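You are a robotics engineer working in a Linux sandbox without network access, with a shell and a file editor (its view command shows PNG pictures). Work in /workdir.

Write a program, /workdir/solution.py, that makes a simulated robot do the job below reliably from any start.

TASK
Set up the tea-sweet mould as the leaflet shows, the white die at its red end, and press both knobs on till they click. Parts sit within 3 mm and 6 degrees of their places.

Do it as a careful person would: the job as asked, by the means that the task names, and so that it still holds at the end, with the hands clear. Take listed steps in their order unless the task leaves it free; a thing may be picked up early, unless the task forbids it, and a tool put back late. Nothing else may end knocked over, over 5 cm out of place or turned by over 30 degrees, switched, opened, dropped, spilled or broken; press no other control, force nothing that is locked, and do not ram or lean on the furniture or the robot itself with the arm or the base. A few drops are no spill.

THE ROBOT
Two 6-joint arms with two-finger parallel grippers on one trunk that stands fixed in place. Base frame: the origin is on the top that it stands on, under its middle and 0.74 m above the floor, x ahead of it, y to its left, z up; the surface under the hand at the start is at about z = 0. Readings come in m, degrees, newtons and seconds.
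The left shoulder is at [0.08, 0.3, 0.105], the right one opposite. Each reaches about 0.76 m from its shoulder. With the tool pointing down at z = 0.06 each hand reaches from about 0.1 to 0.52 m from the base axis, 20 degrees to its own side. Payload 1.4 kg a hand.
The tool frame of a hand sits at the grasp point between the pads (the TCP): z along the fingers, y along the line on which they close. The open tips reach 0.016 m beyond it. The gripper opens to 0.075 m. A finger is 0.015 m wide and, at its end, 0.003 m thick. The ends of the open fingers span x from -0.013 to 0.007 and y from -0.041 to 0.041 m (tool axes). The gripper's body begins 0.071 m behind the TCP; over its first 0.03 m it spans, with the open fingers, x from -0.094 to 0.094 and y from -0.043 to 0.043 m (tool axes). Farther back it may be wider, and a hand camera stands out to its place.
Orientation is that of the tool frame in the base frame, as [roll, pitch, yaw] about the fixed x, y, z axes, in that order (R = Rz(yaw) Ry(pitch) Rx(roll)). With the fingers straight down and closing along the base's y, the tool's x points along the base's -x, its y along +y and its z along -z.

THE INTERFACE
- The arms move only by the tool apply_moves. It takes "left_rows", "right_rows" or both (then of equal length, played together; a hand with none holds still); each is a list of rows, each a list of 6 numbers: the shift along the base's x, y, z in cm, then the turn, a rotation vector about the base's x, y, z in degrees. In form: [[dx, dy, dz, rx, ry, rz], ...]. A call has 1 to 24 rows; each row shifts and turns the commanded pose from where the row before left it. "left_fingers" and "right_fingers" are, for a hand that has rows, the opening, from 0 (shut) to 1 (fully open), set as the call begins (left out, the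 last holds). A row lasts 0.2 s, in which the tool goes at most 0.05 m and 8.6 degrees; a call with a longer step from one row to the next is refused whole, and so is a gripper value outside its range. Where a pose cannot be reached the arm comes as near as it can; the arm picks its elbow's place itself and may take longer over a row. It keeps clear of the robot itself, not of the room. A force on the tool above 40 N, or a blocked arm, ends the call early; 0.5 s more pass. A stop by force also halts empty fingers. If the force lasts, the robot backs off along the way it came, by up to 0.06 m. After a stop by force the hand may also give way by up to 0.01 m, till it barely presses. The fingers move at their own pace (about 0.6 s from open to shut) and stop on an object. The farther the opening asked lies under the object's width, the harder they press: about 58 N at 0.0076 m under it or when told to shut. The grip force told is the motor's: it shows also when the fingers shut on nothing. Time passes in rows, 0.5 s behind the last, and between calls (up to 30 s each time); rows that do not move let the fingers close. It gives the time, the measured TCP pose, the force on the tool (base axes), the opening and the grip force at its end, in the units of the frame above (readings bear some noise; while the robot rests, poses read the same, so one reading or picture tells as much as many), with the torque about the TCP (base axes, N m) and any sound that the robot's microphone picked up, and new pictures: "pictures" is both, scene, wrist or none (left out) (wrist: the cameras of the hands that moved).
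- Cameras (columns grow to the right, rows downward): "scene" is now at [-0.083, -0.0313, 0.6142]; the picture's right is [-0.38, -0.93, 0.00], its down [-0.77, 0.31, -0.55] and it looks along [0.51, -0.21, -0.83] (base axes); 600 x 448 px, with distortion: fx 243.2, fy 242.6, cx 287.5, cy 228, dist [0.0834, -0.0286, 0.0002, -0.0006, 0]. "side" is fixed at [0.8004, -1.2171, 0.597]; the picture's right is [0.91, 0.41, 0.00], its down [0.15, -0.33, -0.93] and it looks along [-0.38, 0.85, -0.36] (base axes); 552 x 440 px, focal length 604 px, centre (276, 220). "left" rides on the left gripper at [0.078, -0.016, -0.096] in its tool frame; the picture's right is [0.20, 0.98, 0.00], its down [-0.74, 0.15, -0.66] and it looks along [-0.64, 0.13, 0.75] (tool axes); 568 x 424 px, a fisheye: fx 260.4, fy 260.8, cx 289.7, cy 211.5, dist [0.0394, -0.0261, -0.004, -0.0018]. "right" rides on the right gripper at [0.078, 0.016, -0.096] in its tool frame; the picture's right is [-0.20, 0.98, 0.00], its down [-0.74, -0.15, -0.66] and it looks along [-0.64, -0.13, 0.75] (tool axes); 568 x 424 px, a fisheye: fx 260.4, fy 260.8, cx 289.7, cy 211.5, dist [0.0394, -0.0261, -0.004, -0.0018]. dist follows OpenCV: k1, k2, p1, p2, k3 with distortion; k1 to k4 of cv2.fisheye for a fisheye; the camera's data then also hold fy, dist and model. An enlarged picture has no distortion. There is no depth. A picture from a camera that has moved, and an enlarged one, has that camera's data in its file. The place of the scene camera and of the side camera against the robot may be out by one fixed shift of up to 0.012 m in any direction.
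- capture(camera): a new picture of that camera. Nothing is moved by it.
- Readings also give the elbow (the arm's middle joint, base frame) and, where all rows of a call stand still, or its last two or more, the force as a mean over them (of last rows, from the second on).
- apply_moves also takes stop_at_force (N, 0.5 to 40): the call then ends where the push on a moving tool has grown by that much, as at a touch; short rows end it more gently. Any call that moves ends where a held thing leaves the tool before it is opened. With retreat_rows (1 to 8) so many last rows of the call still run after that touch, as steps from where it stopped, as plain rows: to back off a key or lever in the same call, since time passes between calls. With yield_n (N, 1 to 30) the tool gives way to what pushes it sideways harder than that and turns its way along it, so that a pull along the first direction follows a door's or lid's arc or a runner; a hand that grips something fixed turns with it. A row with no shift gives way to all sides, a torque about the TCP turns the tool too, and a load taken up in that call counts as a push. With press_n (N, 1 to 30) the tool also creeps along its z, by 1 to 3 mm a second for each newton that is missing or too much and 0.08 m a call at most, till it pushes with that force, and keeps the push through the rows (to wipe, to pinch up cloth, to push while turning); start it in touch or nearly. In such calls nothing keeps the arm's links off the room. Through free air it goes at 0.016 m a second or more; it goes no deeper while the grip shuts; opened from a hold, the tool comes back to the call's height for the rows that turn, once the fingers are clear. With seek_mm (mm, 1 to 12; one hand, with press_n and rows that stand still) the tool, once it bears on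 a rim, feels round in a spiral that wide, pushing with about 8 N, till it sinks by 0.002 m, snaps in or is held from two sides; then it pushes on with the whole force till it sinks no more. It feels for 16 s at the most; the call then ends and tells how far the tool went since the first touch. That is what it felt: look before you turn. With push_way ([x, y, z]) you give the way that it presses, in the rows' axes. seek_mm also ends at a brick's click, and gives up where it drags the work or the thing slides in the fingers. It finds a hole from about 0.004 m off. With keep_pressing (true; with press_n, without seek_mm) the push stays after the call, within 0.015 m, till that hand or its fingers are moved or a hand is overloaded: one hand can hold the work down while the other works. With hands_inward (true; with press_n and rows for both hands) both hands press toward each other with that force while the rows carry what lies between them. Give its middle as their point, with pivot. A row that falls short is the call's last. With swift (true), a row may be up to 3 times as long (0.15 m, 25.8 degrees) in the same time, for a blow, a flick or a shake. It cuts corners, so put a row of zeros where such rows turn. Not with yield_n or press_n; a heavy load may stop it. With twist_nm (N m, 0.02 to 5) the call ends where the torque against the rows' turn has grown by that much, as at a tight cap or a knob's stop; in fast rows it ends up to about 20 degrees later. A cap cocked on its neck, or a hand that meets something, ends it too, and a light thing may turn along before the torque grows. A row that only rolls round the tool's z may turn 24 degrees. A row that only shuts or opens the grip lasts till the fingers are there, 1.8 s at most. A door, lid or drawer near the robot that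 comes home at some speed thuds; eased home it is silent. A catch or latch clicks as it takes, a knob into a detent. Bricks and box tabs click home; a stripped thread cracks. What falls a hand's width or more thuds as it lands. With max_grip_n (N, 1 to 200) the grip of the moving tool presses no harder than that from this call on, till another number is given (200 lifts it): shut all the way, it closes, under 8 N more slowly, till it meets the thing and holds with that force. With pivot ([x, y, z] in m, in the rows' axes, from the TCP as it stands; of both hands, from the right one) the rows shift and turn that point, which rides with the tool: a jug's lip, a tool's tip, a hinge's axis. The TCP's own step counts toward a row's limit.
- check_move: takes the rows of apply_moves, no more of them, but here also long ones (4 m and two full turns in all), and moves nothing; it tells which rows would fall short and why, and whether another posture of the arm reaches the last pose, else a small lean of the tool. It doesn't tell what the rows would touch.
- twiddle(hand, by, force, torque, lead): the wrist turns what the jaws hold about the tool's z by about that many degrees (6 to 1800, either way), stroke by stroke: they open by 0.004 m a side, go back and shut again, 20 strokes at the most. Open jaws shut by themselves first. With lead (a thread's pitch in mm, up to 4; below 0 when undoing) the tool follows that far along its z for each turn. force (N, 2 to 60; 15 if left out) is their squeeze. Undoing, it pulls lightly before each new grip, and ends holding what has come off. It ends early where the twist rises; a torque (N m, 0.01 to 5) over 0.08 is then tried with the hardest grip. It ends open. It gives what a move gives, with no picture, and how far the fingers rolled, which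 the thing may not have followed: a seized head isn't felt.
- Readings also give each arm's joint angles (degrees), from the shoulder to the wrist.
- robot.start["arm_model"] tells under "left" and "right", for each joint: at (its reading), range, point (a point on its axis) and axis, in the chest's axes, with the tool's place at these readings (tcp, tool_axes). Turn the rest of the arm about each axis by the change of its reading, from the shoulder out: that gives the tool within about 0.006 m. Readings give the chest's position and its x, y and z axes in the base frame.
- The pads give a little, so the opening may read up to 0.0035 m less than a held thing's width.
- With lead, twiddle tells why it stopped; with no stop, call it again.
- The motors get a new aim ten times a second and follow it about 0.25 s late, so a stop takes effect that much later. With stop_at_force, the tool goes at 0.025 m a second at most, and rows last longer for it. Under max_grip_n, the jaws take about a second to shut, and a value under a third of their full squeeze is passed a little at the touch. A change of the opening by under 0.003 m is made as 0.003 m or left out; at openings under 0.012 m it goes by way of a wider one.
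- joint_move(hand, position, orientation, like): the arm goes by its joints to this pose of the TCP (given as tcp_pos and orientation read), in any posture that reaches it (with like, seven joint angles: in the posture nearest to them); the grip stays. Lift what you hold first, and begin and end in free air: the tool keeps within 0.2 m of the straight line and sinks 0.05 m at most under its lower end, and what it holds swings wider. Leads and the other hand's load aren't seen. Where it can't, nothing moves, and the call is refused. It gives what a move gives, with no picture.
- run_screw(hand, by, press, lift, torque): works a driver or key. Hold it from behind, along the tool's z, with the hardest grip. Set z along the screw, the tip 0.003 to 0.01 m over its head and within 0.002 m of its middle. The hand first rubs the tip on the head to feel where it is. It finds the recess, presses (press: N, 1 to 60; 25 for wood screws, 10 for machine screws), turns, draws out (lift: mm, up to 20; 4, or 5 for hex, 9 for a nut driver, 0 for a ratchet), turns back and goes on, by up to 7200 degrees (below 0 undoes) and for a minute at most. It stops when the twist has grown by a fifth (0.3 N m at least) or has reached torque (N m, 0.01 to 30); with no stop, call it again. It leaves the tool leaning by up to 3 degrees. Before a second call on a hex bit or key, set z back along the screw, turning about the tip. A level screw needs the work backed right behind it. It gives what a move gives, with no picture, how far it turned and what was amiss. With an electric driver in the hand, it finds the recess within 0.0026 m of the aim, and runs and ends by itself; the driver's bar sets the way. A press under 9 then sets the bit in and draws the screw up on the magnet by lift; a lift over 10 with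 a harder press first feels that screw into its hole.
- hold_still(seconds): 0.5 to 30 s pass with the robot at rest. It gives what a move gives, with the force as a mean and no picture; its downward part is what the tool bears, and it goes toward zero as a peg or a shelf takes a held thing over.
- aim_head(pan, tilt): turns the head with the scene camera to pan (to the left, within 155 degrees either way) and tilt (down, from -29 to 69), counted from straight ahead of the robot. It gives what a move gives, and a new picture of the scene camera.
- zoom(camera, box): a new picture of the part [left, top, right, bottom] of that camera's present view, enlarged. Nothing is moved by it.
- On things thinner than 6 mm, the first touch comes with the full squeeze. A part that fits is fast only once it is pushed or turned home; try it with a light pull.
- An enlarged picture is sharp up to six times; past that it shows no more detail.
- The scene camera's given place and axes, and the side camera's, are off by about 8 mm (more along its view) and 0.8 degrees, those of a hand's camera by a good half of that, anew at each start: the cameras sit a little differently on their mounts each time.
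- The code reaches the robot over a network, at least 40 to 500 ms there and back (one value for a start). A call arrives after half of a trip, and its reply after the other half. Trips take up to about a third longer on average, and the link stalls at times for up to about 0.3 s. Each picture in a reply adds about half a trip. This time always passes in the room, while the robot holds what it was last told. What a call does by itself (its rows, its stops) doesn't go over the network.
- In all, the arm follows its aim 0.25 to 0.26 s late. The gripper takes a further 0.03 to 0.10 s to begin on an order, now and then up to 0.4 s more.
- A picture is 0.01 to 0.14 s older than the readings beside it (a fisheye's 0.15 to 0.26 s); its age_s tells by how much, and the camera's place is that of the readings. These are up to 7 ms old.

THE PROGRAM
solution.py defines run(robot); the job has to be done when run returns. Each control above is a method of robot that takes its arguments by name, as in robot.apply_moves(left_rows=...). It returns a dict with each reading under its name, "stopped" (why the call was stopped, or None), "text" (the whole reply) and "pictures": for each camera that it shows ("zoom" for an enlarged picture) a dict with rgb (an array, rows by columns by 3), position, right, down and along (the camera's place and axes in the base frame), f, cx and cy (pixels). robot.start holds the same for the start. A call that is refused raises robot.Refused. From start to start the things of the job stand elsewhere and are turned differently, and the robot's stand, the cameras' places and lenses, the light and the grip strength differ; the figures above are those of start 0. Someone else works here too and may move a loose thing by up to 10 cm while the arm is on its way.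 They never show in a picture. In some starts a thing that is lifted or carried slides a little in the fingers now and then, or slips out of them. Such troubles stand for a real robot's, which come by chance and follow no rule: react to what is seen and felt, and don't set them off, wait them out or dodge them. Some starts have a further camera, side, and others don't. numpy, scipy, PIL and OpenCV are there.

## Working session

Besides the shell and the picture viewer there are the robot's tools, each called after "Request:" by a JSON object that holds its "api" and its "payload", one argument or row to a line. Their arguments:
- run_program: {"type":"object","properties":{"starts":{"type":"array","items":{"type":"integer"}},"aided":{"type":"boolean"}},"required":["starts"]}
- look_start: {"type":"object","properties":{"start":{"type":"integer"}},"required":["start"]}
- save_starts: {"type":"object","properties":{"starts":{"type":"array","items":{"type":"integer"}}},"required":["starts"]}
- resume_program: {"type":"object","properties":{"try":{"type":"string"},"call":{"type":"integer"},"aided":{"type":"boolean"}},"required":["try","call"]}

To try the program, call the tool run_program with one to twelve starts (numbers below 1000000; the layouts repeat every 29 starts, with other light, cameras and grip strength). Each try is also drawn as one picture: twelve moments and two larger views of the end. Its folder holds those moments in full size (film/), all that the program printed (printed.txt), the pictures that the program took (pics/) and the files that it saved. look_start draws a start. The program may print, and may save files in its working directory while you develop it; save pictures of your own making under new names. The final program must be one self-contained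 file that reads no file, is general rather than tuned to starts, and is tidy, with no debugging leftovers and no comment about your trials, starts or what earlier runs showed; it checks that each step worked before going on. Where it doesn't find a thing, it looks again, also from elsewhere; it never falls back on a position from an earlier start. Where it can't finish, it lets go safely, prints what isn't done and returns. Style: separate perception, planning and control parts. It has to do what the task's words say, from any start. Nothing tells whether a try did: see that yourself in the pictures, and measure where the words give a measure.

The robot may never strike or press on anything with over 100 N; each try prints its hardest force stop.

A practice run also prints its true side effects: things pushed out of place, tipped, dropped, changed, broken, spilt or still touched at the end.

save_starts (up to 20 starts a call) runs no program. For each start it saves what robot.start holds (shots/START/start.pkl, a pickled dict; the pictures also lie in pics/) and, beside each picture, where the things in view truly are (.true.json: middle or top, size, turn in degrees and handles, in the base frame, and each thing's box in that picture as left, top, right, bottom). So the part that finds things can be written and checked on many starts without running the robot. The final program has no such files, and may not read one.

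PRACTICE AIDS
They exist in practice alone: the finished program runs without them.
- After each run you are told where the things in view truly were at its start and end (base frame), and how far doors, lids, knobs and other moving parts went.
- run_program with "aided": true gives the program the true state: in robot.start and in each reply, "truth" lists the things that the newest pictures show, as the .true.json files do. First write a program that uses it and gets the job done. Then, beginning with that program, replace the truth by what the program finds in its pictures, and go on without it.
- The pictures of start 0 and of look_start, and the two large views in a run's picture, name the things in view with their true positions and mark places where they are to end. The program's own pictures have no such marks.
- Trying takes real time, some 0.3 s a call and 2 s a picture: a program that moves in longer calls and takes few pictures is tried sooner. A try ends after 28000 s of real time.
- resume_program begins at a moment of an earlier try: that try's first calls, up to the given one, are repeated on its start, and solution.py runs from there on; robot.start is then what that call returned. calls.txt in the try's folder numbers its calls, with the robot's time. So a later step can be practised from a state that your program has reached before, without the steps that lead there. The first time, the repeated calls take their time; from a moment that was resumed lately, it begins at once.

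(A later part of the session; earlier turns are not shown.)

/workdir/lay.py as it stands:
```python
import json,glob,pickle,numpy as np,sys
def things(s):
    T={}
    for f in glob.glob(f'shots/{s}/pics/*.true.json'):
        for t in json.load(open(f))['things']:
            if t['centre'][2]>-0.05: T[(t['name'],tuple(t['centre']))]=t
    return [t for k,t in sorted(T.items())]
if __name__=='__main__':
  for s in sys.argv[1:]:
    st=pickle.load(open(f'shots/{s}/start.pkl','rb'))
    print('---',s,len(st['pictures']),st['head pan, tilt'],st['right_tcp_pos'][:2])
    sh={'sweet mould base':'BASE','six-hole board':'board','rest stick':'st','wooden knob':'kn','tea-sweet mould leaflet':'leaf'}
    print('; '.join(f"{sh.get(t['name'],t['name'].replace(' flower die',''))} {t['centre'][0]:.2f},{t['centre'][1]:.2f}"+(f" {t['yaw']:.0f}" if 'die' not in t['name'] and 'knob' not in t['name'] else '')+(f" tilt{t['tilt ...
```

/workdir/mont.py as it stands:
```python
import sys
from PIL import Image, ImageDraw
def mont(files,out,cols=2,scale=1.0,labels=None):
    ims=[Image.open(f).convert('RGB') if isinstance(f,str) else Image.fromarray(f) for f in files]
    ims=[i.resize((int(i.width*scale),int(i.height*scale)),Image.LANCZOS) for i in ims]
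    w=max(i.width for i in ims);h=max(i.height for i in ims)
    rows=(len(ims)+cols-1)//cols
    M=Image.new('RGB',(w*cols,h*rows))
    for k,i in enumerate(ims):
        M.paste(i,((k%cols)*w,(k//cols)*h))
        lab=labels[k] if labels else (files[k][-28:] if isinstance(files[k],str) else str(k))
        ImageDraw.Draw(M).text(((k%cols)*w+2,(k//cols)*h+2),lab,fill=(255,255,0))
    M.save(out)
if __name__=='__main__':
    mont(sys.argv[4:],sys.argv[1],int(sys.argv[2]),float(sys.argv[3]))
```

View /workdir/v/a.png

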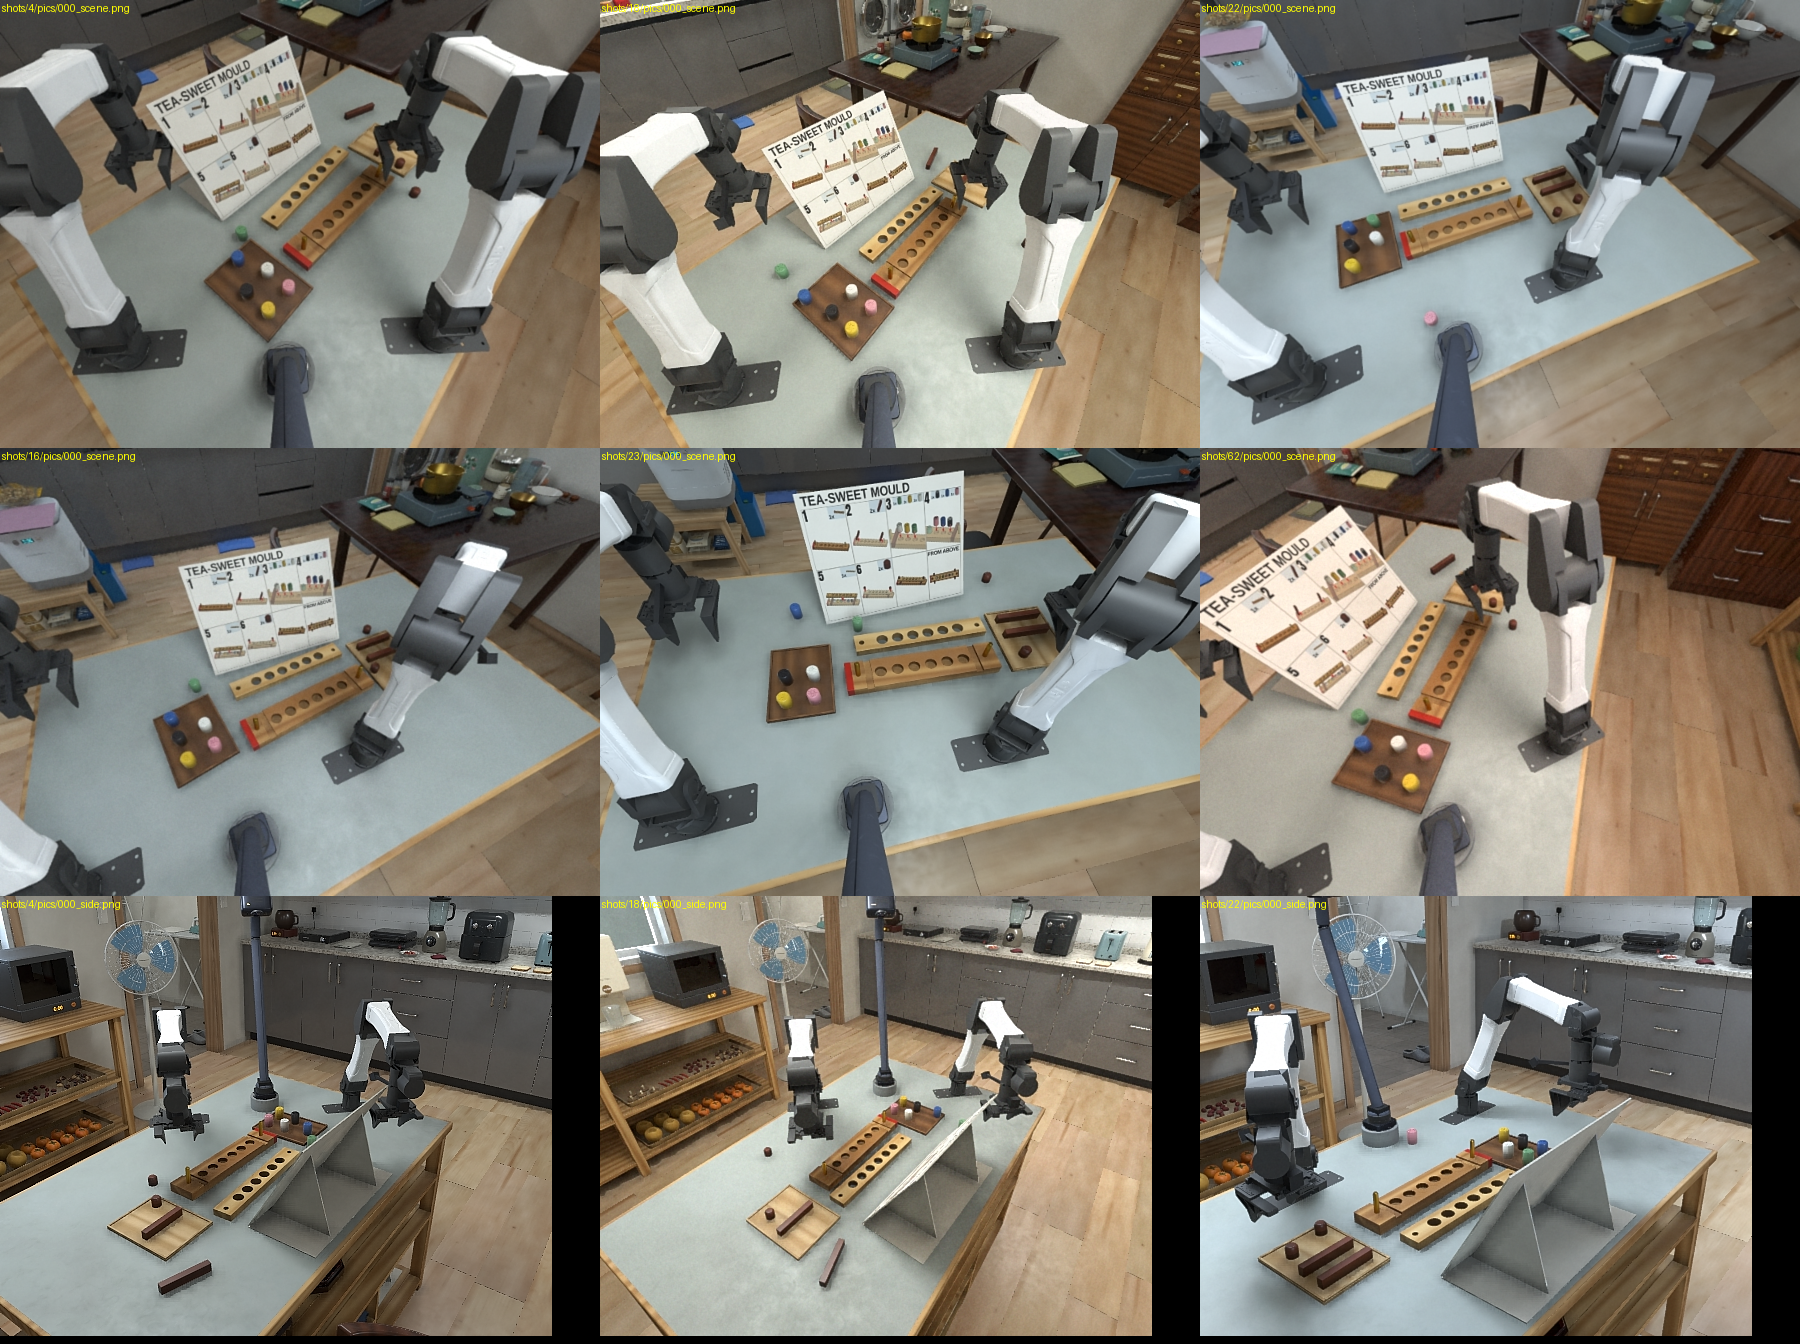

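```bash
cd /workdir; cat > solution.py <<'E'
import numpy as np, pickle, os, time
def run(robot):
    print(os.getcwd(), os.path.exists('/workdir/lay.py'))
    def show(tag,r,h='right'):
        print(tag,r['t'],r[h+'_tcp_pos'],r[h+'_orientation'],r[h+'_contact_force'],r[h+'_gripper_width'],r[h+'_joint angles'],r['stopped'])
    show('start',robot.start)
    robot.zoom(camera='side',box=[300,40,460,200])
    robot.zoom(camera='side',box=[80,100,260,290])
    Z=[0]*6
    r=robot.apply_moves(right_rows=[Z]*2); show('zero',r); print(r['text']); print(list(r))
    r=robot.apply_moves(right_rows=[[0,0,2,0,0,0]]*2); show('up4',r)
    r=robot.apply_moves(right_rows=[Z]*2); show('zero',r)
    r=robot.apply_moves(right_rows=[Z]*5); show('zero',r)
    for ax in range(3):
        for sg in (1,-1):
            for i in range(8):
                d=[0]*6; d[ax]=0.1*sg
                r=robot.apply_moves(right_rows=[d]); show(f'ax{ax} {sg}',r)
    for ax in range(3,6):
        for sg in (1,-1):
            for i in range(5):
                d=[0]*6; d[ax]=0.5*sg
                r=robot.apply_moves(right_rows=[d]); show(f'ax{ax} {sg}',r)
    r=robot.check_move(right_rows=[[20,0,0,0,0,0],[20,0,0,0,0,0]]); print(r)
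    r=robot.joint_move(hand='right',position=[0.3,-0.3,0.15],orientation=[180,0,180]); show('jm',r); print(r['text'])
    r=robot.apply_moves(right_rows=[Z]*2); show('zero',r)
    for f in (0.5,0.0):
        r=robot.apply_moves(right_rows=[Z]*4,right_fingers=f,pictures='wrist'); show('fing',r)
    r=robot.zoom(camera='right',box=[184,100,384,250]); print(r['text'],{k:v for k,v in r['pictures']['zoom'].items() if k!='rgb'})
    r=robot.capture(camera='right'); print(r['text'],list(r),{k:v for k,v in r['pictures']['right'].items() if k!='rgb'})
    r=robot.apply_moves(right_rows=[Z]*4,right_fingers=1)
    r=robot.zoom(camera='right',box=[134,100,434,325]); print(r['text'],{k:v for k,v in r['pictures']['zoom'].items() if k!='rgb'})
    r=robot.aim_head(pan=0,tilt=60); print(r['text'],{k:v for k,v in r['pictures']['scene'].items() if k!='rgb'})
E
```

```text
(no output)
```

Request:
{"api": "run_program", "payload": {
  "starts": [0]
}}

```text
start 0: the program ran to its end; ended at 79 s after 94 calls; force stops 0; side effects: none; picture: runs/004_start0/film.png
truly, at the start (base frame, m): sweet mould base middle [0.27, -0.15, 0.038], turned -94.0 degrees; rest stick middle [0.519, -0.445, 0.011], turned -50.0 degrees; rest stick middle [0.339, -0.449, 0.018], turned 2.0 degrees; white flower die middle [0.337, 0.134, 0.027], turned -91.0 degrees; yellow flower die middle [0.276, 0.199, 0.027], turned -91.0 degrees; green flower die middle [0.467, 0.05, 0.02], turned -44.0 degrees; pink flower die middle [0.275, 0.135, 0.027], turned -91.0 degrees; blue flower die middle [0.4, 0.197, 0.027], turned -91.0 degrees; black flower die middle [0.338, 0.198, 0.027], turned -91.0 degrees; six-hole board middle [0.37, -0.143, 0.01], turned -90.0 degrees; wooden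 knob middle [0.273, -0.42, 0.02], turned -88.0 degrees; wooden knob middle [0.275, -0.484, 0.02], turned -88.0 degrees; fittings tray middle [0.329, -0.449, 0.006], turned -88.0 degrees; die tray middle [0.337, 0.166, 0.006], turned -91.0 degrees
truly, at the end (base frame, m): sweet mould base middle [0.27, -0.15, 0.038], turned -94.0 degrees; rest stick middle [0.519, -0.445, 0.011], turned -50.0 degrees; rest stick middle [0.339, -0.449, 0.018], turned 2.0 degrees; white flower die middle [0.337, 0.134, 0.027], turned -91.0 degrees; yellow flower die middle [0.276, 0.199, 0.027], turned -91.0 degrees; green flower die middle [0.467, 0.05, 0.02], turned -44.0 degrees; pink flower die middle [0.275, 0.135, 0.027], turned -91.0 degrees; blue flower die middle [0.4, 0.197, 0.027], turned -91.0 degrees; black flower die middle [0.338, 0.198, 0.027], turned -91.0 degrees; six-hole board middle [0.37, -0.143, 0.01], turned -90.0 degrees; wooden knob middle [0.273, -0.42, 0.02], turned -88.0 degrees; wooden knob middle [0.275, -0.484, 0.02], turned -88.0 degrees; die tray middle [0.337, 0.166, 0.006], turned -91.0 degrees; fittings tray middle [0.329, -0.449, 0.006], turned -88.0 degrees; tea-sweet mould leaflet middle [0.622, -0.144, 0.133], turned -90.0 degrees

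chest axes: [[1.0, 0.0, 0.0], [0.0, 1.0, 0.0], [0.0, 0.0, 1.0]]
head pan, tilt: [-22.1, 56.4]
zero 71.7 [0.3026, -0.3014, 0.1488] [-179.9, -0.3, -179.8] [3.6, -1.1, 1.0] 0.0749 [-0.2, 3.5, 0.0, 95.6, 81.1, 90.1, -0.4] None
fing 73.3 [0.3025, -0.3011, 0.1485] [-179.9, -0.3, -179.8] [3.9, -0.4, 1.5] 0.038 [-0.2, 3.5, 0.0, 95.6, 81.1, 90.1, -0.4] None
fing 75.0 [0.3024, -0.3011, 0.1485] [-179.9, -0.3, -179.8] [2.2, -1.5, 0.9] 0.0 [-0.2, 3.5, 0.0, 95.6, 81.1, 90.1, -0.4] None
2.55 times; it has an f, cx and cy of its own {'position': array([ 0.2249, -0.2854,  0.2453]), 'right': array([ 0.1981,  0.9802, -0.0014]), 'down': array([ 0.7427, -0.1492,  0.6528]), 'along': array([ 0.6396, -0.1304, -0.7575]), 'f': 664.1, 'cx': 301.6, 'cy': 391.0, 'age_s': 0.194}
taken ['stopped', 'text', 'taken', 'pictures'] {'position': array([ 0.2248, -0.2854,  0.2453]), 'right': array([ 0.1981,  0.9802, -0.0014]), 'down': array([ 0.7427, -0.1492,  0.6528]), 'along': array([ 0.6396, -0.1304, -0.7575]), 'f': 260.4, 'cx': 289.7, 'cy': 211.5, 'fy': 260.8, 'dist': array([ 0.0394, -0.0261, -0.004 , -0.0018]), 'model': 'fisheye', 'age_s': 0.207}
1.58 times; it has an f, cx and cy of its own {'position': array([ 0.2231, -0.2849,  0.2453]), 'right': array([ 0.1995,  0.9799, -0.0014]), 'down': array([ 0.7417, -0.15  ,  0.6537]), 'along': array([ 0.6403, -0.1315, -0.7568]), 'f': 411.3, 'cx': 297.6, 'cy': 281.6, 'age_s': 0.216}
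t: 78.8
left_tcp_pos: [0.3917, 0.2947, 0.1138]
left_orientation: [-179.5, -2.1, -180.0]
left_contact_force: [0.2, 0.5, 0.3]
left_torque: [0.02, 0.02, 0.03]
left_gripper_width: 0.0749
left_gripper_force: 0.0
left_joint angles: [0.6, 25.2, 0.0, 76.6, 80.3, 89.5, 0.6]
left_elbow: [0.193, 0.299, 0.3439]
right_tcp_pos: [0.3013, -0.3006, 0.1488]
right_orientation: [-179.9, -0.2, -179.9]
right_contact_force: [0.9, -1.0, 0.2]
right_torque: [0.0, -0.02, 0.06]
right_gripper_width: 0.0749
right_gripper_force: 0.0
right_joint angles: [-0.1, 3.2, 0.0, 96.0, 81.1, 90.1, -0.2]
right_elbow: [0.0949, -0.3, 0.369]
chest position: [0.0, -0.0, 0.105]
chest axes: [[1.0, 0.0, 0.0], [0.0, 1.0, 0.0], [0.0, 0.0, 1.0]]
head pan, tilt: [0.0, 60.1] {'position': array([-8.22e-02, -1.00e-04,  6.09e-01]), 'right': array([-4.e-04, -1.e+00,  0.e+00]), 'down': array([-8.668e-01,  4.000e-04, -4.987e-01]), 'along': array([ 4.987e-01, -2.000e-04, -8.668e-01]), 'f': 243.2, 'cx': 287.5, 'cy': 228.0, 'fy': 242.6, 'dist': array([ 0.0834, -0.0286,  0.0002, -0.0006,  0.    ]), 'model': 'radial', 'age_s': 0.019}
```

```bash
cd /workdir; cat runs/002_start0/printed.txt; ls runs/002_start0/pics/*.png
```

```text
cat: runs/002_start0/printed.txt: No such file or directory
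ls: cannot access 'runs/002_start0/pics/*.png': No such file or directory
```

```bash
cd /workdir; cut -c1-170 runs/004_start0/printed.txt | grep -v '^left\|^right\|^chest' | head -100; P=runs/004_start0/pics; ls $P/*.png; python3 mont.py v/a.png 3 1 $(ls $P/*.png | grep -v 000_)
```

```text
/workdir/runs/004_start0 True
start 0.0 [0.2442, -0.4914, 0.1184] [180.0, -0.4, 179.7] [0.1, 0.6, -0.4] 0.0749 [-39.9, 5.9, 0.0, 99.9, 74.5, 90.2, -39.6] None
zero 1.4 [0.2443, -0.4913, 0.1184] [180.0, -0.4, 179.8] [0.0, -0.5, 0.8] 0.0749 [-39.9, 5.9, 0.0, 99.9, 74.5, 90.2, -39.6] None
t: 1.4
head pan, tilt: [-22.1, 56.4]
['stopped', 'text', 't', 'left_tcp_pos', 'left_orientation', 'left_contact_force', 'left_mean force', 'left_torque', 'left_gripper_width', 'left_gripper_force', 'left_joi
up4 2.4 [0.2444, -0.491, 0.1567] [-179.9, -0.3, 179.8] [-3.6, 2.7, -3.3] 0.0749 [-39.8, 6.0, 0.0, 91.1, 83.0, 90.2, -39.6] None
zero 3.4 [0.2445, -0.4912, 0.1568] [-179.9, -0.2, 179.8] [-2.1, 1.9, -2.4] 0.0749 [-39.8, 6.0, 0.0, 91.1, 83.0, 90.2, -39.6] None
zero 5.0 [0.2446, -0.4912, 0.1568] [-179.9, -0.2, 179.8] [-2.5, 2.1, -3.0] 0.0749 [-39.8, 6.0, 0.0, 91.1, 83.0, 90.2, -39.6] None
ax0 1 5.9 [0.2456, -0.4916, 0.1575] [-179.8, -0.2, 179.8] [-2.1, 2.6, -2.3] 0.0749 [-39.7, 6.2, 0.0, 90.7, 83.1, 90.2, -39.6] None
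ax0 1 6.7 [0.2456, -0.4917, 0.1575] [-179.8, -0.1, 179.8] [-2.1, 2.6, -2.8] 0.0749 [-39.7, 6.2, 0.0, 90.7, 83.1, 90.2, -39.6] None
ax0 1 7.5 [0.2465, -0.492, 0.1582] [-179.8, -0.2, 179.9] [-3.3, 2.6, -2.8] 0.0749 [-39.7, 6.5, 0.0, 90.3, 83.3, 90.2, -39.6] None
ax0 1 8.3 [0.2469, -0.4917, 0.1582] [-179.8, -0.1, 179.9] [-2.7, 2.0, -1.9] 0.0749 [-39.6, 6.5, 0.0, 90.3, 83.2, 90.2, -39.5] None
ax0 1 9.2 [0.2475, -0.4924, 0.1583] [-179.9, -0.2, 179.9] [-5.2, 3.0, -4.3] 0.0749 [-39.6, 6.7, 0.0, 89.9, 83.4, 90.2, -39.5] None
ax0 1 10.0 [0.2478, -0.4927, 0.1579] [-179.9, -0.2, 179.9] [-2.4, 1.9, -1.9] 0.0749 [-39.6, 6.8, 0.0, 89.9, 83.4, 90.2, -39.5] None
ax0 1 10.8 [0.2491, -0.492, 0.1573] [-179.9, -0.2, 179.9] [-3.5, 1.7, -2.6] 0.0749 [-39.3, 7.0, 0.0, 89.8, 83.3, 90.2, -39.3] None
ax0 1 11.6 [0.2505, -0.4923, 0.1587] [-179.8, -0.1, 179.9] [-0.4, 0.6, -1.4] 0.0749 [-39.2, 7.2, 0.0, 89.3, 83.5, 90.2, -39.1] None
ax0 -1 12.5 [0.2506, -0.492, 0.1588] [-179.8, -0.1, 179.9] [-1.7, 0.4, -0.5] 0.0749 [-39.1, 7.2, 0.0, 89.2, 83.5, 90.2, -39.1] None
ax0 -1 13.3 [0.2502, -0.4924, 0.1589] [-179.8, -0.1, 179.9] [-0.7, 0.7, 0.1] 0.0749 [-39.3, 7.2, 0.0, 89.2, 83.5, 90.2, -39.1] None
ax0 -1 14.1 [0.2501, -0.4926, 0.1587] [-179.8, -0.1, 179.8] [0.0, -0.5, 0.6] 0.0749 [-39.4, 7.2, 0.0, 89.2, 83.5, 90.2, -39.1] None
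ax0 -1 14.9 [0.2501, -0.4926, 0.1587] [-179.8, -0.1, 179.8] [2.3, -0.3, 0.4] 0.0749 [-39.4, 7.2, 0.0, 89.2, 83.5, 90.2, -39.1] None
ax0 -1 15.8 [0.2497, -0.493, 0.1588] [-179.8, -0.1, 179.7] [5.0, -2.8, 2.5] 0.0749 [-39.5, 7.2, 0.0, 89.3, 83.5, 90.2, -39.2] None
ax0 -1 16.6 [0.2485, -0.4921, 0.1574] [179.9, -0.4, 179.7] [4.0, -2.1, 1.7] 0.0749 [-39.5, 7.2, 0.0, 89.7, 83.5, 90.2, -39.2] None
ax0 -1 17.4 [0.2481, -0.4924, 0.1574] [179.9, -0.5, 179.6] [3.5, -1.5, 2.4] 0.0749 [-39.6, 7.2, 0.0, 89.7, 83.5, 90.2, -39.2] None
ax0 -1 18.2 [0.2474, -0.4927, 0.1577] [-180.0, -0.4, 179.5] [4.1, -2.2, 2.4] 0.0749 [-39.7, 7.0, 0.0, 89.7, 83.6, 90.2, -39.3] None
ax1 1 19.1 [0.2465, -0.4918, 0.1575] [179.9, -0.5, 179.6] [3.7, -2.8, 1.5] 0.0749 [-39.7, 6.8, 0.0, 90.1, 83.5, 90.2, -39.2] None
ax1 1 19.9 [0.2458, -0.4908, 0.157] [179.8, -0.6, 179.6] [2.5, -2.0, 1.0] 0.0749 [-39.6, 6.7, 0.0, 90.3, 83.5, 90.2, -39.2] None
ax1 1 20.7 [0.2456, -0.4894, 0.1566] [179.8, -0.6, 179.7] [1.3, -1.5, -0.2] 0.0749 [-39.4, 6.5, 0.0, 90.6, 83.5, 90.2, -39.2] None
ax1 1 21.5 [0.2452, -0.4895, 0.1569] [179.8, -0.6, 179.7] [3.4, -2.3, 2.5] 0.0749 [-39.5, 6.4, 0.0, 90.7, 83.5, 90.2, -39.2] None
ax1 1 22.4 [0.245, -0.489, 0.1574] [179.8, -0.6, 179.8] [2.3, -2.0, 1.5] 0.0749 [-39.4, 6.3, 0.0, 90.7, 83.6, 90.2, -39.2] None
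ax1 1 23.2 [0.2453, -0.4883, 0.1571] [179.8, -0.6, 179.8] [2.2, -2.9, 1.8] 0.0749 [-39.3, 6.3, 0.0, 90.7, 83.6, 90.2, -39.1] None
ax1 1 24.0 [0.2457, -0.4878, 0.1574] [179.8, -0.6, 179.9] [3.0, -2.8, 1.8] 0.0749 [-39.1, 6.2, 0.0, 90.8, 83.6, 90.2, -39.1] None
ax1 1 24.8 [0.2447, -0.4864, 0.1573] [179.8, -0.6, 179.9] [2.5, -3.2, 2.3] 0.0749 [-39.1, 5.9, 0.0, 91.2, 83.5, 90.2, -39.0] None
ax1 -1 25.6 [0.2445, -0.4865, 0.1573] [179.8, -0.6, 179.9] [1.7, -1.3, 0.1] 0.0749 [-39.1, 5.9, 0.0, 91.1, 83.6, 90.2, -39.0] None
ax1 -1 26.5 [0.2446, -0.4864, 0.1573] [179.8, -0.7, 179.9] [0.0, -0.9, -0.9] 0.0749 [-39.1, 5.9, 0.0, 91.1, 83.6, 90.2, -39.0] None
ax1 -1 27.3 [0.2443, -0.4868, 0.1573] [179.8, -0.6, 179.9] [0.0, -0.6, -1.5] 0.0749 [-39.2, 5.9, 0.0, 91.1, 83.6, 90.2, -39.0] None
ax1 -1 28.1 [0.244, -0.4872, 0.1573] [179.8, -0.6, 179.8] [0.7, 0.4, -1.2] 0.0749 [-39.3, 5.9, 0.0, 91.1, 83.6, 90.2, -39.1] None
ax1 -1 28.9 [0.244, -0.4874, 0.1573] [179.8, -0.6, 179.7] [0.4, 0.8, -1.4] 0.0749 [-39.3, 6.0, 0.0, 91.1, 83.5, 90.2, -39.1] None
ax1 -1 29.8 [0.2438, -0.4877, 0.1573] [179.8, -0.6, 179.7] [-1.2, 1.6, -1.0] 0.0749 [-39.4, 6.0, 0.0, 91.1, 83.5, 90.2, -39.1] None
ax1 -1 30.6 [0.2436, -0.4879, 0.1572] [179.8, -0.6, 179.7] [-1.7, 3.3, -2.4] 0.0749 [-39.4, 6.0, 0.0, 91.1, 83.5, 90.2, -39.1] None
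ax1 -1 31.4 [0.2432, -0.4886, 0.1575] [179.8, -0.6, 179.6] [-2.2, 2.3, -2.3] 0.0749 [-39.6, 6.0, 0.0, 91.0, 83.5, 90.2, -39.2] None
ax2 1 32.2 [0.2437, -0.4888, 0.1581] [179.9, -0.5, 179.6] [-3.4, 4.5, -4.1] 0.0749 [-39.6, 6.0, 0.0, 90.8, 83.6, 90.2, -39.2] None
ax2 1 33.1 [0.244, -0.4893, 0.1585] [180.0, -0.4, 179.5] [-1.9, 2.8, -2.0] 0.0749 [-39.6, 6.0, 0.0, 90.7, 83.6, 90.2, -39.2] None
ax2 1 33.9 [0.244, -0.4894, 0.1601] [-180.0, -0.3, 179.5] [-2.8, 3.6, -3.4] 0.0749 [-39.6, 6.0, 0.0, 90.3, 83.9, 90.2, -39.2] None
ax2 1 34.7 [0.2433, -0.4896, 0.1605] [180.0, -0.4, 179.5] [-1.0, 2.3, -2.6] 0.0749 [-39.7, 6.0, 0.0, 90.2, 84.1, 90.2, -39.2] None
ax2 1 35.5 [0.2437, -0.4897, 0.1625] [-180.0, -0.3, 179.5] [-4.5, 3.8, -3.9] 0.0749 [-39.7, 6.0, 0.0, 89.8, 84.4, 90.2, -39.3] None
ax2 1 36.4 [0.244, -0.4899, 0.1638] [-179.9, -0.2, 179.5] [-2.9, 2.7, -3.1] 0.0749 [-39.7, 6.0, 0.0, 89.5, 84.6, 90.2, -39.2] None
ax2 1 37.2 [0.2437, -0.4895, 0.1646] [-179.9, -0.3, 179.5] [-1.2, 3.5, -2.4] 0.0749 [-39.7, 6.0, 0.0, 89.3, 84.9, 90.2, -39.2] None
ax2 1 38.0 [0.244, -0.4901, 0.166] [-179.8, -0.1, 179.5] [-2.6, 3.0, -3.1] 0.0749 [-39.8, 6.1, 0.0, 88.9, 85.1, 90.2, -39.3] None
ax2 -1 38.8 [0.2443, -0.4902, 0.166] [-179.8, -0.1, 179.5] [-1.0, 1.9, -1.1] 0.0749 [-39.7, 6.1, 0.0, 88.9, 85.0, 90.2, -39.3] None
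ax2 -1 39.6 [0.2444, -0.4903, 0.1659] [-179.7, -0.1, 179.5] [-0.5, 0.7, -0.2] 0.0749 [-39.7, 6.1, 0.0, 88.9, 84.9, 90.2, -39.3] None
ax2 -1 40.5 [0.2447, -0.4907, 0.1659] [-179.7, 0.0, 179.5] [0.8, 0.4, 1.9] 0.0749 [-39.8, 6.1, 0.0, 88.9, 84.9, 90.2, -39.3] None
ax2 -1 41.3 [0.2446, -0.4906, 0.1659] [-179.7, 0.0, 179.5] [0.2, 1.0, 0.8] 0.0749 [-39.8, 6.1, 0.0, 88.9, 84.9, 90.2, -39.3] None
ax2 -1 42.1 [0.2448, -0.4907, 0.1653] [-179.7, 0.0, 179.5] [0.8, -0.4, 1.9] 0.0749 [-39.8, 6.1, 0.0, 89.0, 84.7, 90.2, -39.3] None
ax2 -1 43.0 [0.245, -0.4909, 0.1649] [-179.7, 0.0, 179.5] [0.4, 0.2, 1.3] 0.0749 [-39.8, 6.1, 0.0, 89.1, 84.6, 90.2, -39.3] None
ax2 -1 43.8 [0.2444, -0.4905, 0.1626] [-179.8, -0.1, 179.5] [0.4, 0.5, 1.9] 0.0749 [-39.8, 6.0, 0.0, 89.7, 84.3, 90.2, -39.3] None
ax2 -1 44.6 [0.2442, -0.4906, 0.1616] [-179.8, -0.2, 179.5] [0.8, 0.5, 2.8] 0.0749 [-39.8, 6.0, 0.0, 89.9, 84.0, 90.2, -39.3] None
ax3 1 45.4 [0.2438, -0.4906, 0.1611] [-180.0, -0.3, 179.4] [-1.0, 1.6, -0.3] 0.0749 [-39.9, 6.2, 0.0, 89.9, 84.1, 90.1, -39.3] None
ax3 1 46.2 [0.2441, -0.4905, 0.1593] [179.4, -0.3, 179.6] [0.1, 1.1, -0.4] 0.0749 [-40.1, 6.5, 0.0, 89.9, 84.2, 89.7, -39.7] None
ax3 1 47.1 [0.2438, -0.4901, 0.1584] [178.6, -0.6, 179.5] [-3.2, 5.3, -3.2] 0.0749 [-40.3, 7.0, 0.0, 89.7, 84.6, 89.3, -39.8] None
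ax3 1 47.9 [0.2439, -0.4904, 0.1587] [178.7, -0.5, 179.5] [-2.9, 3.2, -1.1] 0.0749 [-40.3, 7.0, 0.0, 89.6, 84.7, 89.3, -39.8] None
ax3 1 48.7 [0.2444, -0.4901, 0.1586] [178.1, -0.5, 179.7] [1.0, 1.1, -1.8] 0.0749 [-40.5, 7.4, 0.0, 89.1, 85.1, 88.9, -40.2] None
ax3 -1 49.5 [0.2443, -0.4904, 0.1586] [178.2, -0.6, 179.7] [-0.8, 1.4, -1.5] 0.0749 [-40.5, 7.4, 0.0, 89.1, 85.1, 89.0, -40.1] None
ax3 -1 50.4 [0.2457, -0.4918, 0.1586] [178.4, -0.2, 179.7] [2.5, -0.9, 0.7] 0.0749 [-40.5, 7.4, 0.0, 89.2, 84.6, 88.9, -40.2] None
ax3 -1 51.2 [0.2455, -0.492, 0.1587] [178.6, -0.4, 179.7] [1.8, -1.2, 1.4] 0.0749 [-40.4, 7.4, 0.0, 89.2, 84.7, 89.2, -40.1] None
ax3 -1 52.0 [0.2457, -0.4916, 0.1575] [178.7, -0.3, 179.8] [1.4, -1.0, 0.2] 0.0749 [-40.3, 7.2, 0.0, 89.6, 84.3, 89.2, -40.2] None
ax3 -1 52.8 [0.2452, -0.4918, 0.1573] [179.1, -0.4, 179.9] [3.0, -3.3, 2.8] 0.0749 [-40.2, 7.0, 0.0, 89.9, 84.0, 89.6, -40.1] None
ax4 1 53.7 [0.2447, -0.492, 0.1576] [179.4, -0.8, -179.9] [-1.5, 0.5, -1.8] 0.0749 [-39.9, 7.0, 0.0, 89.9, 84.1, 90.1, -40.0] None
ax4 1 54.5 [0.2446, -0.4918, 0.1576] [179.4, -0.8, 179.9] [0.5, -1.5, 0.9] 0.0749 [-39.9, 7.0, 0.0, 89.9, 84.1, 90.1, -39.8] None
ax4 1 55.3 [0.2444, -0.4919, 0.1579] [179.9, -1.3, -179.9] [-0.2, -0.1, 0.0] 0.0749 [-39.6, 7.0, 0.0, 89.9, 84.1, 90.8, -39.6] None
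ax4 1 56.1 [0.2426, -0.4909, 0.1581] [179.8, -2.0, 179.8] [-3.2, 1.5, -2.8] 0.0749 [-39.5, 7.2, 0.0, 89.8, 84.7, 91.1, -39.3] None
ax4 1 57.0 [0.2429, -0.4908, 0.1582] [179.9, -2.1, 179.9] [-3.1, 0.9, -2.0] 0.0749 [-39.4, 7.2, 0.0, 89.8, 84.7, 91.3, -39.3] None
ax4 -1 57.8 [0.2429, -0.4908, 0.1582] [179.9, -2.1, 179.9] [-3.4, 1.1, -2.5] 0.0749 [-39.4, 7.2, 0.0, 89.8, 84.7, 91.3, -39.3] None
ax4 -1 58.6 [0.243, -0.4912, 0.1582] [179.9, -2.0, 179.9] [-2.3, 1.3, -2.7] 0.0749 [-39.4, 7.2, 0.0, 89.8, 84.7, 91.2, -39.3] None
ax4 -1 59.4 [0.2428, -0.492, 0.1584] [180.0, -1.8, 179.7] [1.4, -0.4, 0.0] 0.0749 [-39.6, 7.1, 0.0, 89.8, 84.5, 91.2, -39.3] None
ax4 -1 60.2 [0.2447, -0.4919, 0.1578] [179.8, -1.3, 179.7] [3.7, -2.2, 2.4] 0.0749 [-39.7, 7.1, 0.0, 89.8, 84.2, 90.7, -39.3] None
ax4 -1 61.1 [0.2449, -0.4918, 0.1579] [-179.9, -1.0, 179.7] [3.4, -2.3, 3.0] 0.0749 [-39.6, 6.8, 0.0, 90.0, 83.9, 90.7, -39.3] None
ax5 1 61.9 [0.2444, -0.4919, 0.1574] [179.8, -1.0, -179.9] [2.6, -2.0, 1.9] 0.0749 [-39.8, 6.9, 0.0, 90.1, 83.9, 90.5, -39.8] None
ax5 1 62.7 [0.2443, -0.4914, 0.1574] [179.8, -1.1, -179.8] [0.5, -0.2, -0.8] 0.0749 [-39.7, 6.8, 0.0, 90.2, 84.0, 90.5, -39.8] None
ax5 1 63.5 [0.2444, -0.4916, 0.1574] [179.8, -1.0, -179.3] [1.7, -2.1, 0.8] 0.0749 [-39.6, 6.8, 0.0, 90.2, 83.9, 90.5, -40.3] None
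ax5 1 64.4 [0.2443, -0.4919, 0.1574] [179.8, -1.0, -178.8] [5.5, -3.6, 3.7] 0.0749 [-39.6, 6.7, 0.0, 90.3, 83.9, 90.5, -40.9] None
ax5 1 65.2 [0.2442, -0.492, 0.1572] [179.7, -1.1, -178.3] [2.1, -2.7, 3.0] 0.0749 [-39.6, 6.7, 0.0, 90.4, 83.9, 90.5, -41.4] None
ax5 -1 66.0 [0.2439, -0.4922, 0.1572] [179.9, -0.9, -178.4] [-1.0, 0.6, -1.3] 0.0749 [-39.7, 6.5, 0.0, 90.6, 83.7, 90.5, -41.3] None
ax5 -1 66.8 [0.2444, -0.4918, 0.1572] [179.9, -0.9, -178.5] [1.5, -2.0, 0.8] 0.0749 [-39.6, 6.5, 0.0, 90.6, 83.6, 90.5, -41.1] None
ax5 -1 67.7 [0.2444, -0.4916, 0.1572] [179.9, -0.9, -178.6] [1.6, -1.9, 1.2] 0.0749 [-39.6, 6.5, 0.0, 90.6, 83.6, 90.5, -41.0] None
ax5 -1 68.5 [0.2441, -0.4917, 0.1572] [179.9, -0.9, -179.1] [2.0, -1.1, 0.8] 0.0749 [-39.7, 6.5, 0.0, 90.6, 83.6, 90.5, -40.6] None
ax5 -1 69.3 [0.244, -0.4915, 0.1572] [179.9, -0.9, -179.5] [1.3, -0.8, 0.3] 0.0749 [-39.7, 6.5, 0.0, 90.6, 83.6, 90.5, -40.2] None
{'stopped': None, 'text': 'right hand would fall short: row 1, 2 (row 1: joint 4 at its end (1 is at the shoulder); short by 0.11 m and 0.0 degrees; no clear posture reac
jm 70.7 [0.3031, -0.3016, 0.149] [-179.9, -0.3, -179.8] [1.9, -1.3, -0.3] 0.0749 [-0.2, 3.7, 0.0, 95.4, 81.2, 90.1, -0.4] None
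t: 70.7
head pan, tilt: [-22.1, 56.4]
zero 71.7 [0.3026, -0.3014, 0.1488] [-179.9, -0.3, -179.8] [3.6, -1.1, 1.0] 0.0749 [-0.2, 3.5, 0.0, 95.6, 81.1, 90.1, -0.4] None
fing 73.3 [0.3025, -0.3011, 0.1485] [-179.9, -0.3, -179.8] [3.9, -0.4, 1.5] 0.038 [-0.2, 3.5, 0.0, 95.6, 81.1, 90.1, -0.4] None
fing 75.0 [0.3024, -0.3011, 0.1485] [-179.9, -0.3, -179.8] [2.2, -1.5, 0.9] 0.0 [-0.2, 3.5, 0.0, 95.6, 81.1, 90.1, -0.4] None
2.55 times; it has an f, cx and cy of its own {'position': array([ 0.2249, -0.2854,  0.2453]), 'right': array([ 0.1981,  0.9802, -0.0014]), 'down': array([ 0.7427, -0.149
taken ['stopped', 'text', 'taken', 'pictures'] {'position': array([ 0.2248, -0.2854,  0.2453]), 'right': array([ 0.1981,  0.9802, -0.0014]), 'down': array([ 0.7427, -0.14
1.58 times; it has an f, cx and cy of its own {'position': array([ 0.2231, -0.2849,  0.2453]), 'right': array([ 0.1995,  0.9799, -0.0014]), 'down': array([ 0.7417, -0.15 
t: 78.8
head pan, tilt: [0.0, 60.1] {'position': array([-8.22e-02, -1.00e-04,  6.09e-01]), 'right': array([-4.e-04, -1.e+00,  0.e+00]), 'down': array([-8.668e-01,  4.000e-04, -4.
runs/004_start0/pics/000_left.png
runs/004_start0/pics/000_right.png
runs/004_start0/pics/000_scene.png
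runs/004_start0/pics/000_side.png
runs/004_start0/pics/001_zoom.png
runs/004_start0/pics/002_zoom.png
runs/004_start0/pics/100_right.png
runs/004_start0/pics/101_right.png
runs/004_start0/pics/103_zoom.png
runs/004_start0/pics/104_right.png
runs/004_start0/pics/106_zoom.png
runs/004_start0/pics/107_scene.png
```

View /workdir/v/a.png

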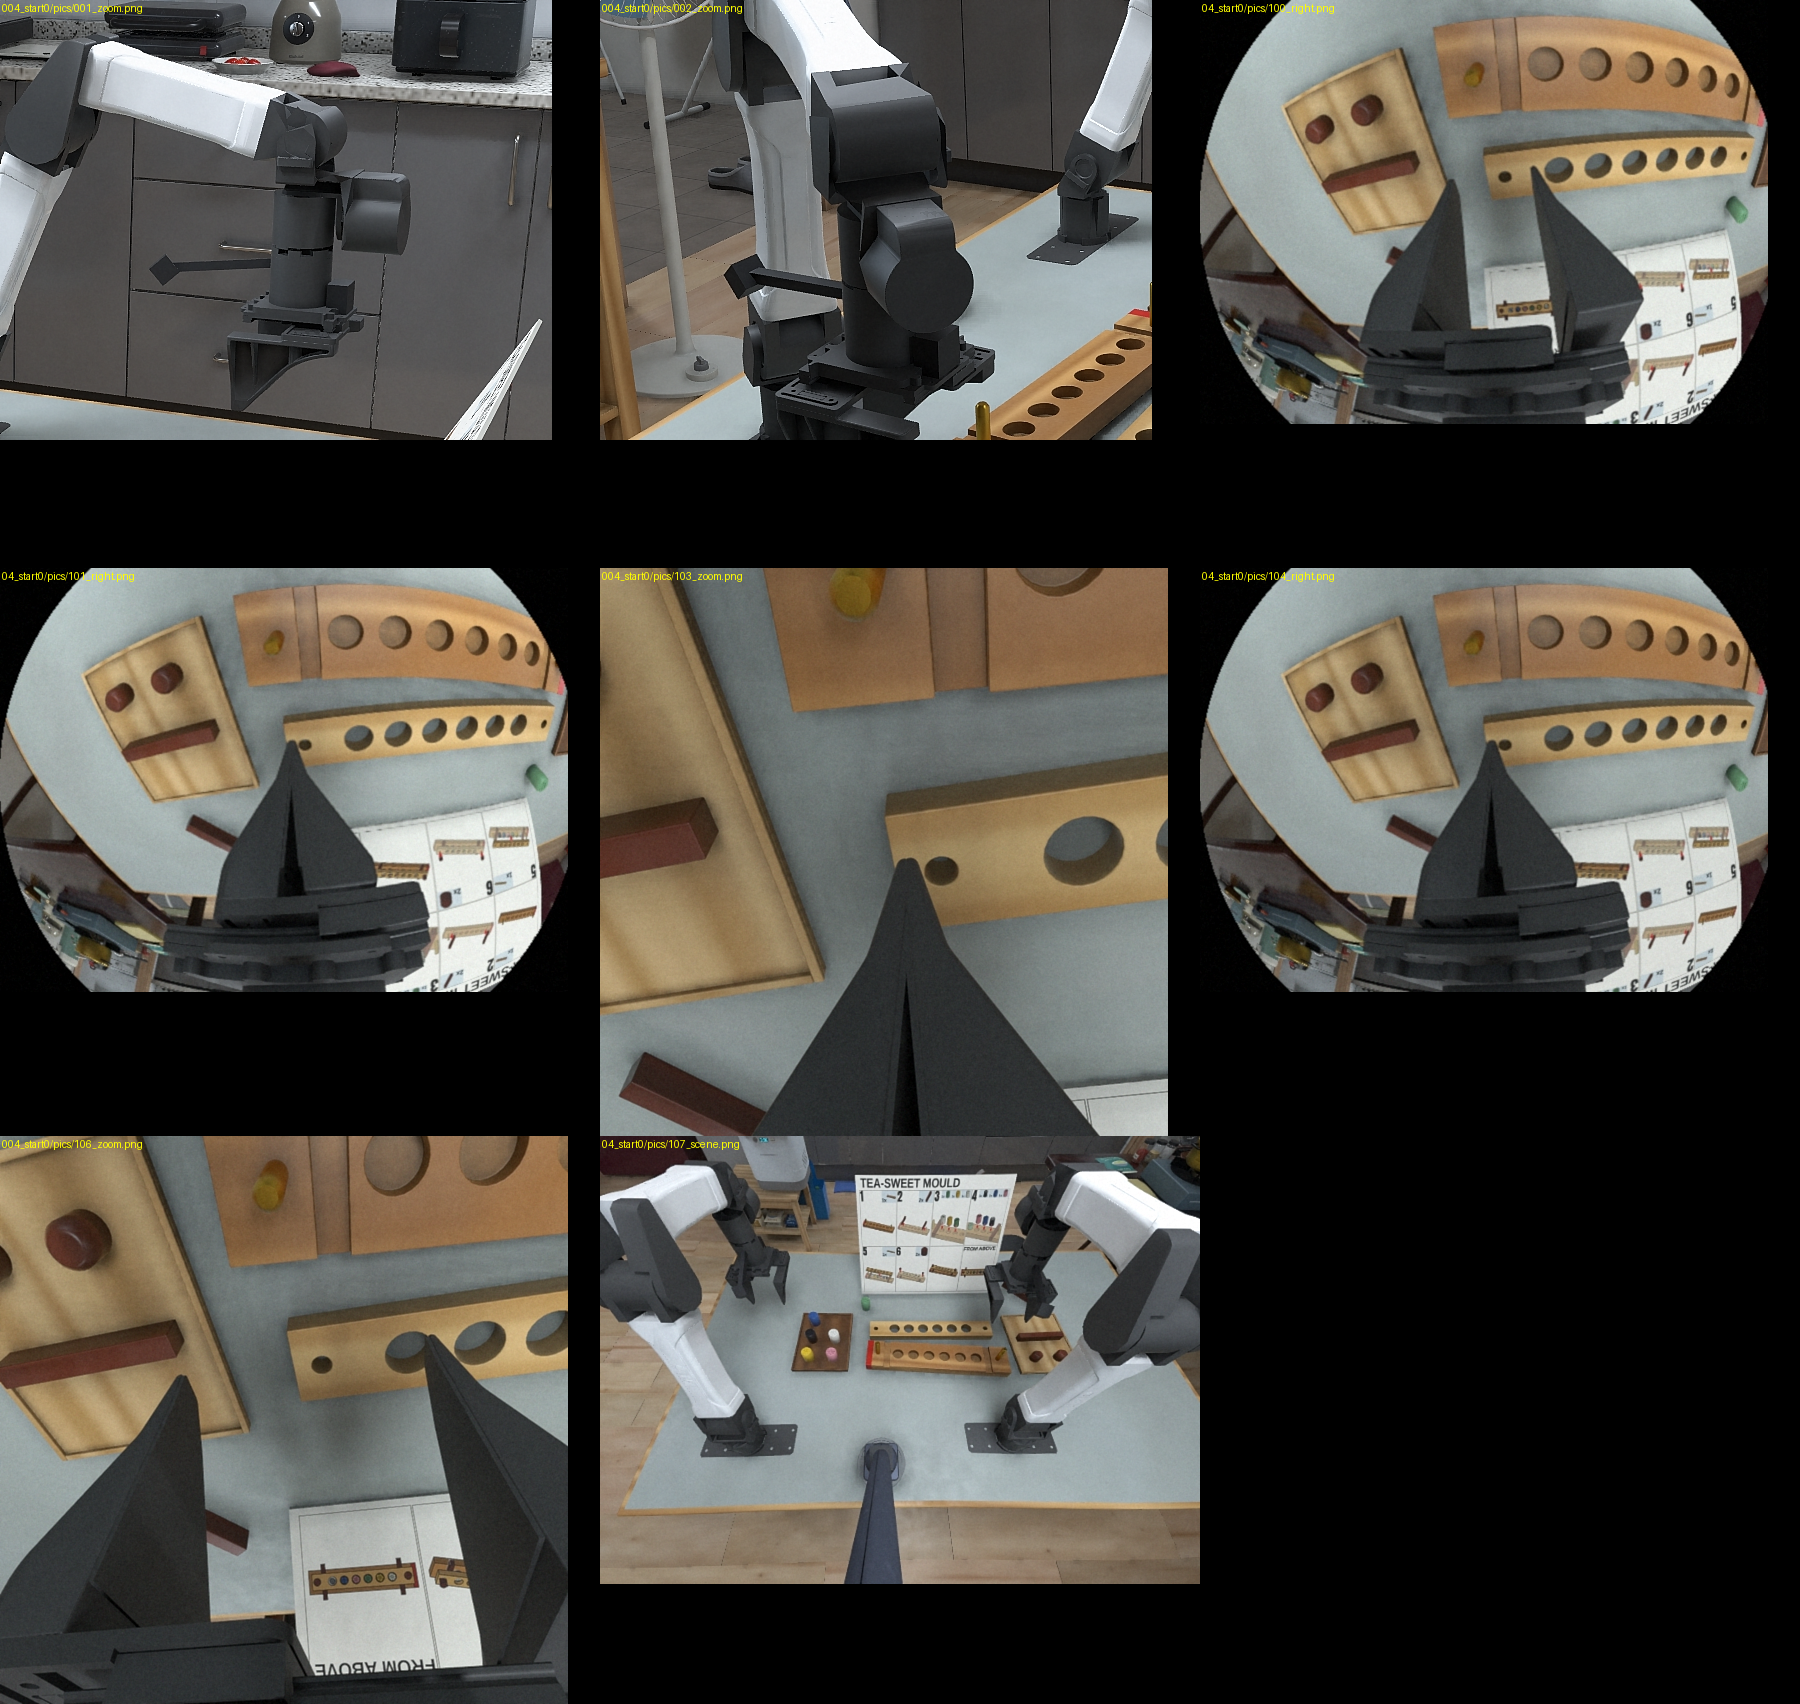

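```bash
mkdir -p /workdir/src /workdir/dev; cd /workdir
cat > dev/rec.py <<'E'
"""Recording wrapper for development: pickles every reply (jpeg-free, png pictures kept as arrays)."""
import pickle, numpy as np
class Rec:
    def __init__(s,robot):
        s._r=robot; s.Refused=robot.Refused; s.start=robot.start; s.log=[('start',{},robot.start)]
    def __getattr__(s,n):
        f=getattr(s._r,n)
        def g(**k):
            r=f(**k); s.log.append((n,k,r)); return r
        return g
    def save(s,name='log.pkl'):
        pickle.dump(s.log,open(name,'wb'))
E
cat > solution.py <<'E'
import sys; sys.path.insert(0,'/workdir/dev')
import numpy as np
from rec import Rec
from scipy.spatial.transform import Rotation as Ro
def ori(yaw,tilt=0,az=0,side=0):
    R=Ro.from_euler('z',az,degrees=True)*Ro.from_euler('y',-tilt,degrees=True)*Ro.from_euler('x',side,degrees=True)*Ro.from_euler('z',yaw-az,degrees=True)*Ro.from_euler('y',180,degrees=True)
    return list(R.as_euler('xyz',degrees=True))
def run(rb):
    robot=Rec(rb)
    T={t['name']:t for t in rb.start['truth']}
    b=T['sweet mould base']; c=np.array(b['centre']); a=np.radians(b['yaw']); ex=np.array([np.cos(a),np.sin(a),0]); c[2]=0
    Z=[0]*6
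    robot.joint_move(hand='right',position=[0.15,-0.55,0.15],orientation=ori(-70))
    robot.joint_move(hand='left',position=[0.15,0.55,0.15],orientation=ori(70))
    r=robot.aim_head(pan=-15,tilt=58)
    bx=[t for t in r['truth'] if t['name']=='sweet mould base'][0]['box']
    robot.zoom(camera='scene',box=[bx[0]-10,bx[1]-30,bx[2]+10,bx[3]+10])
    rng=np.random.default_rng(1)
    for hand,sy,ss in (('right',-0.3,np.linspace(0.16,-0.16,18)),('left',0.3,np.linspace(-0.2,-0.08,10))):
        for i,s in enumerate(ss):
            p=c+ex*s+[rng.uniform(-.02,.03),rng.uniform(-.02,.02),rng.uniform(.115,.19)]
            d=p[:2]-[0.06,sy]; az=np.degrees(np.arctan2(d[1],d[0])); rad=np.hypot(*d)
            tilt=max(0,(rad-0.36)*280)+rng.uniform(-5,8)
            yaw=az+rng.uniform(-75,75)*(1 if hand=='right' else .6)
            try:
                robot.joint_move(hand=hand,position=list(p),orientation=ori(yaw,tilt,az,rng.uniform(-8,8)))
            except rb.Refused as e:
                print(hand,i,e); continue
            robot.apply_moves(**{hand+'_rows':[Z]*2},pictures='wrist')
            if i%6==1: robot.zoom(camera=hand,box=[134,0,434,225])
        robot.joint_move(hand=hand,position=[0.15,sy*1.8,0.15],orientation=ori(230*sy))
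    robot.save()
E
```

```text
(no output)
```

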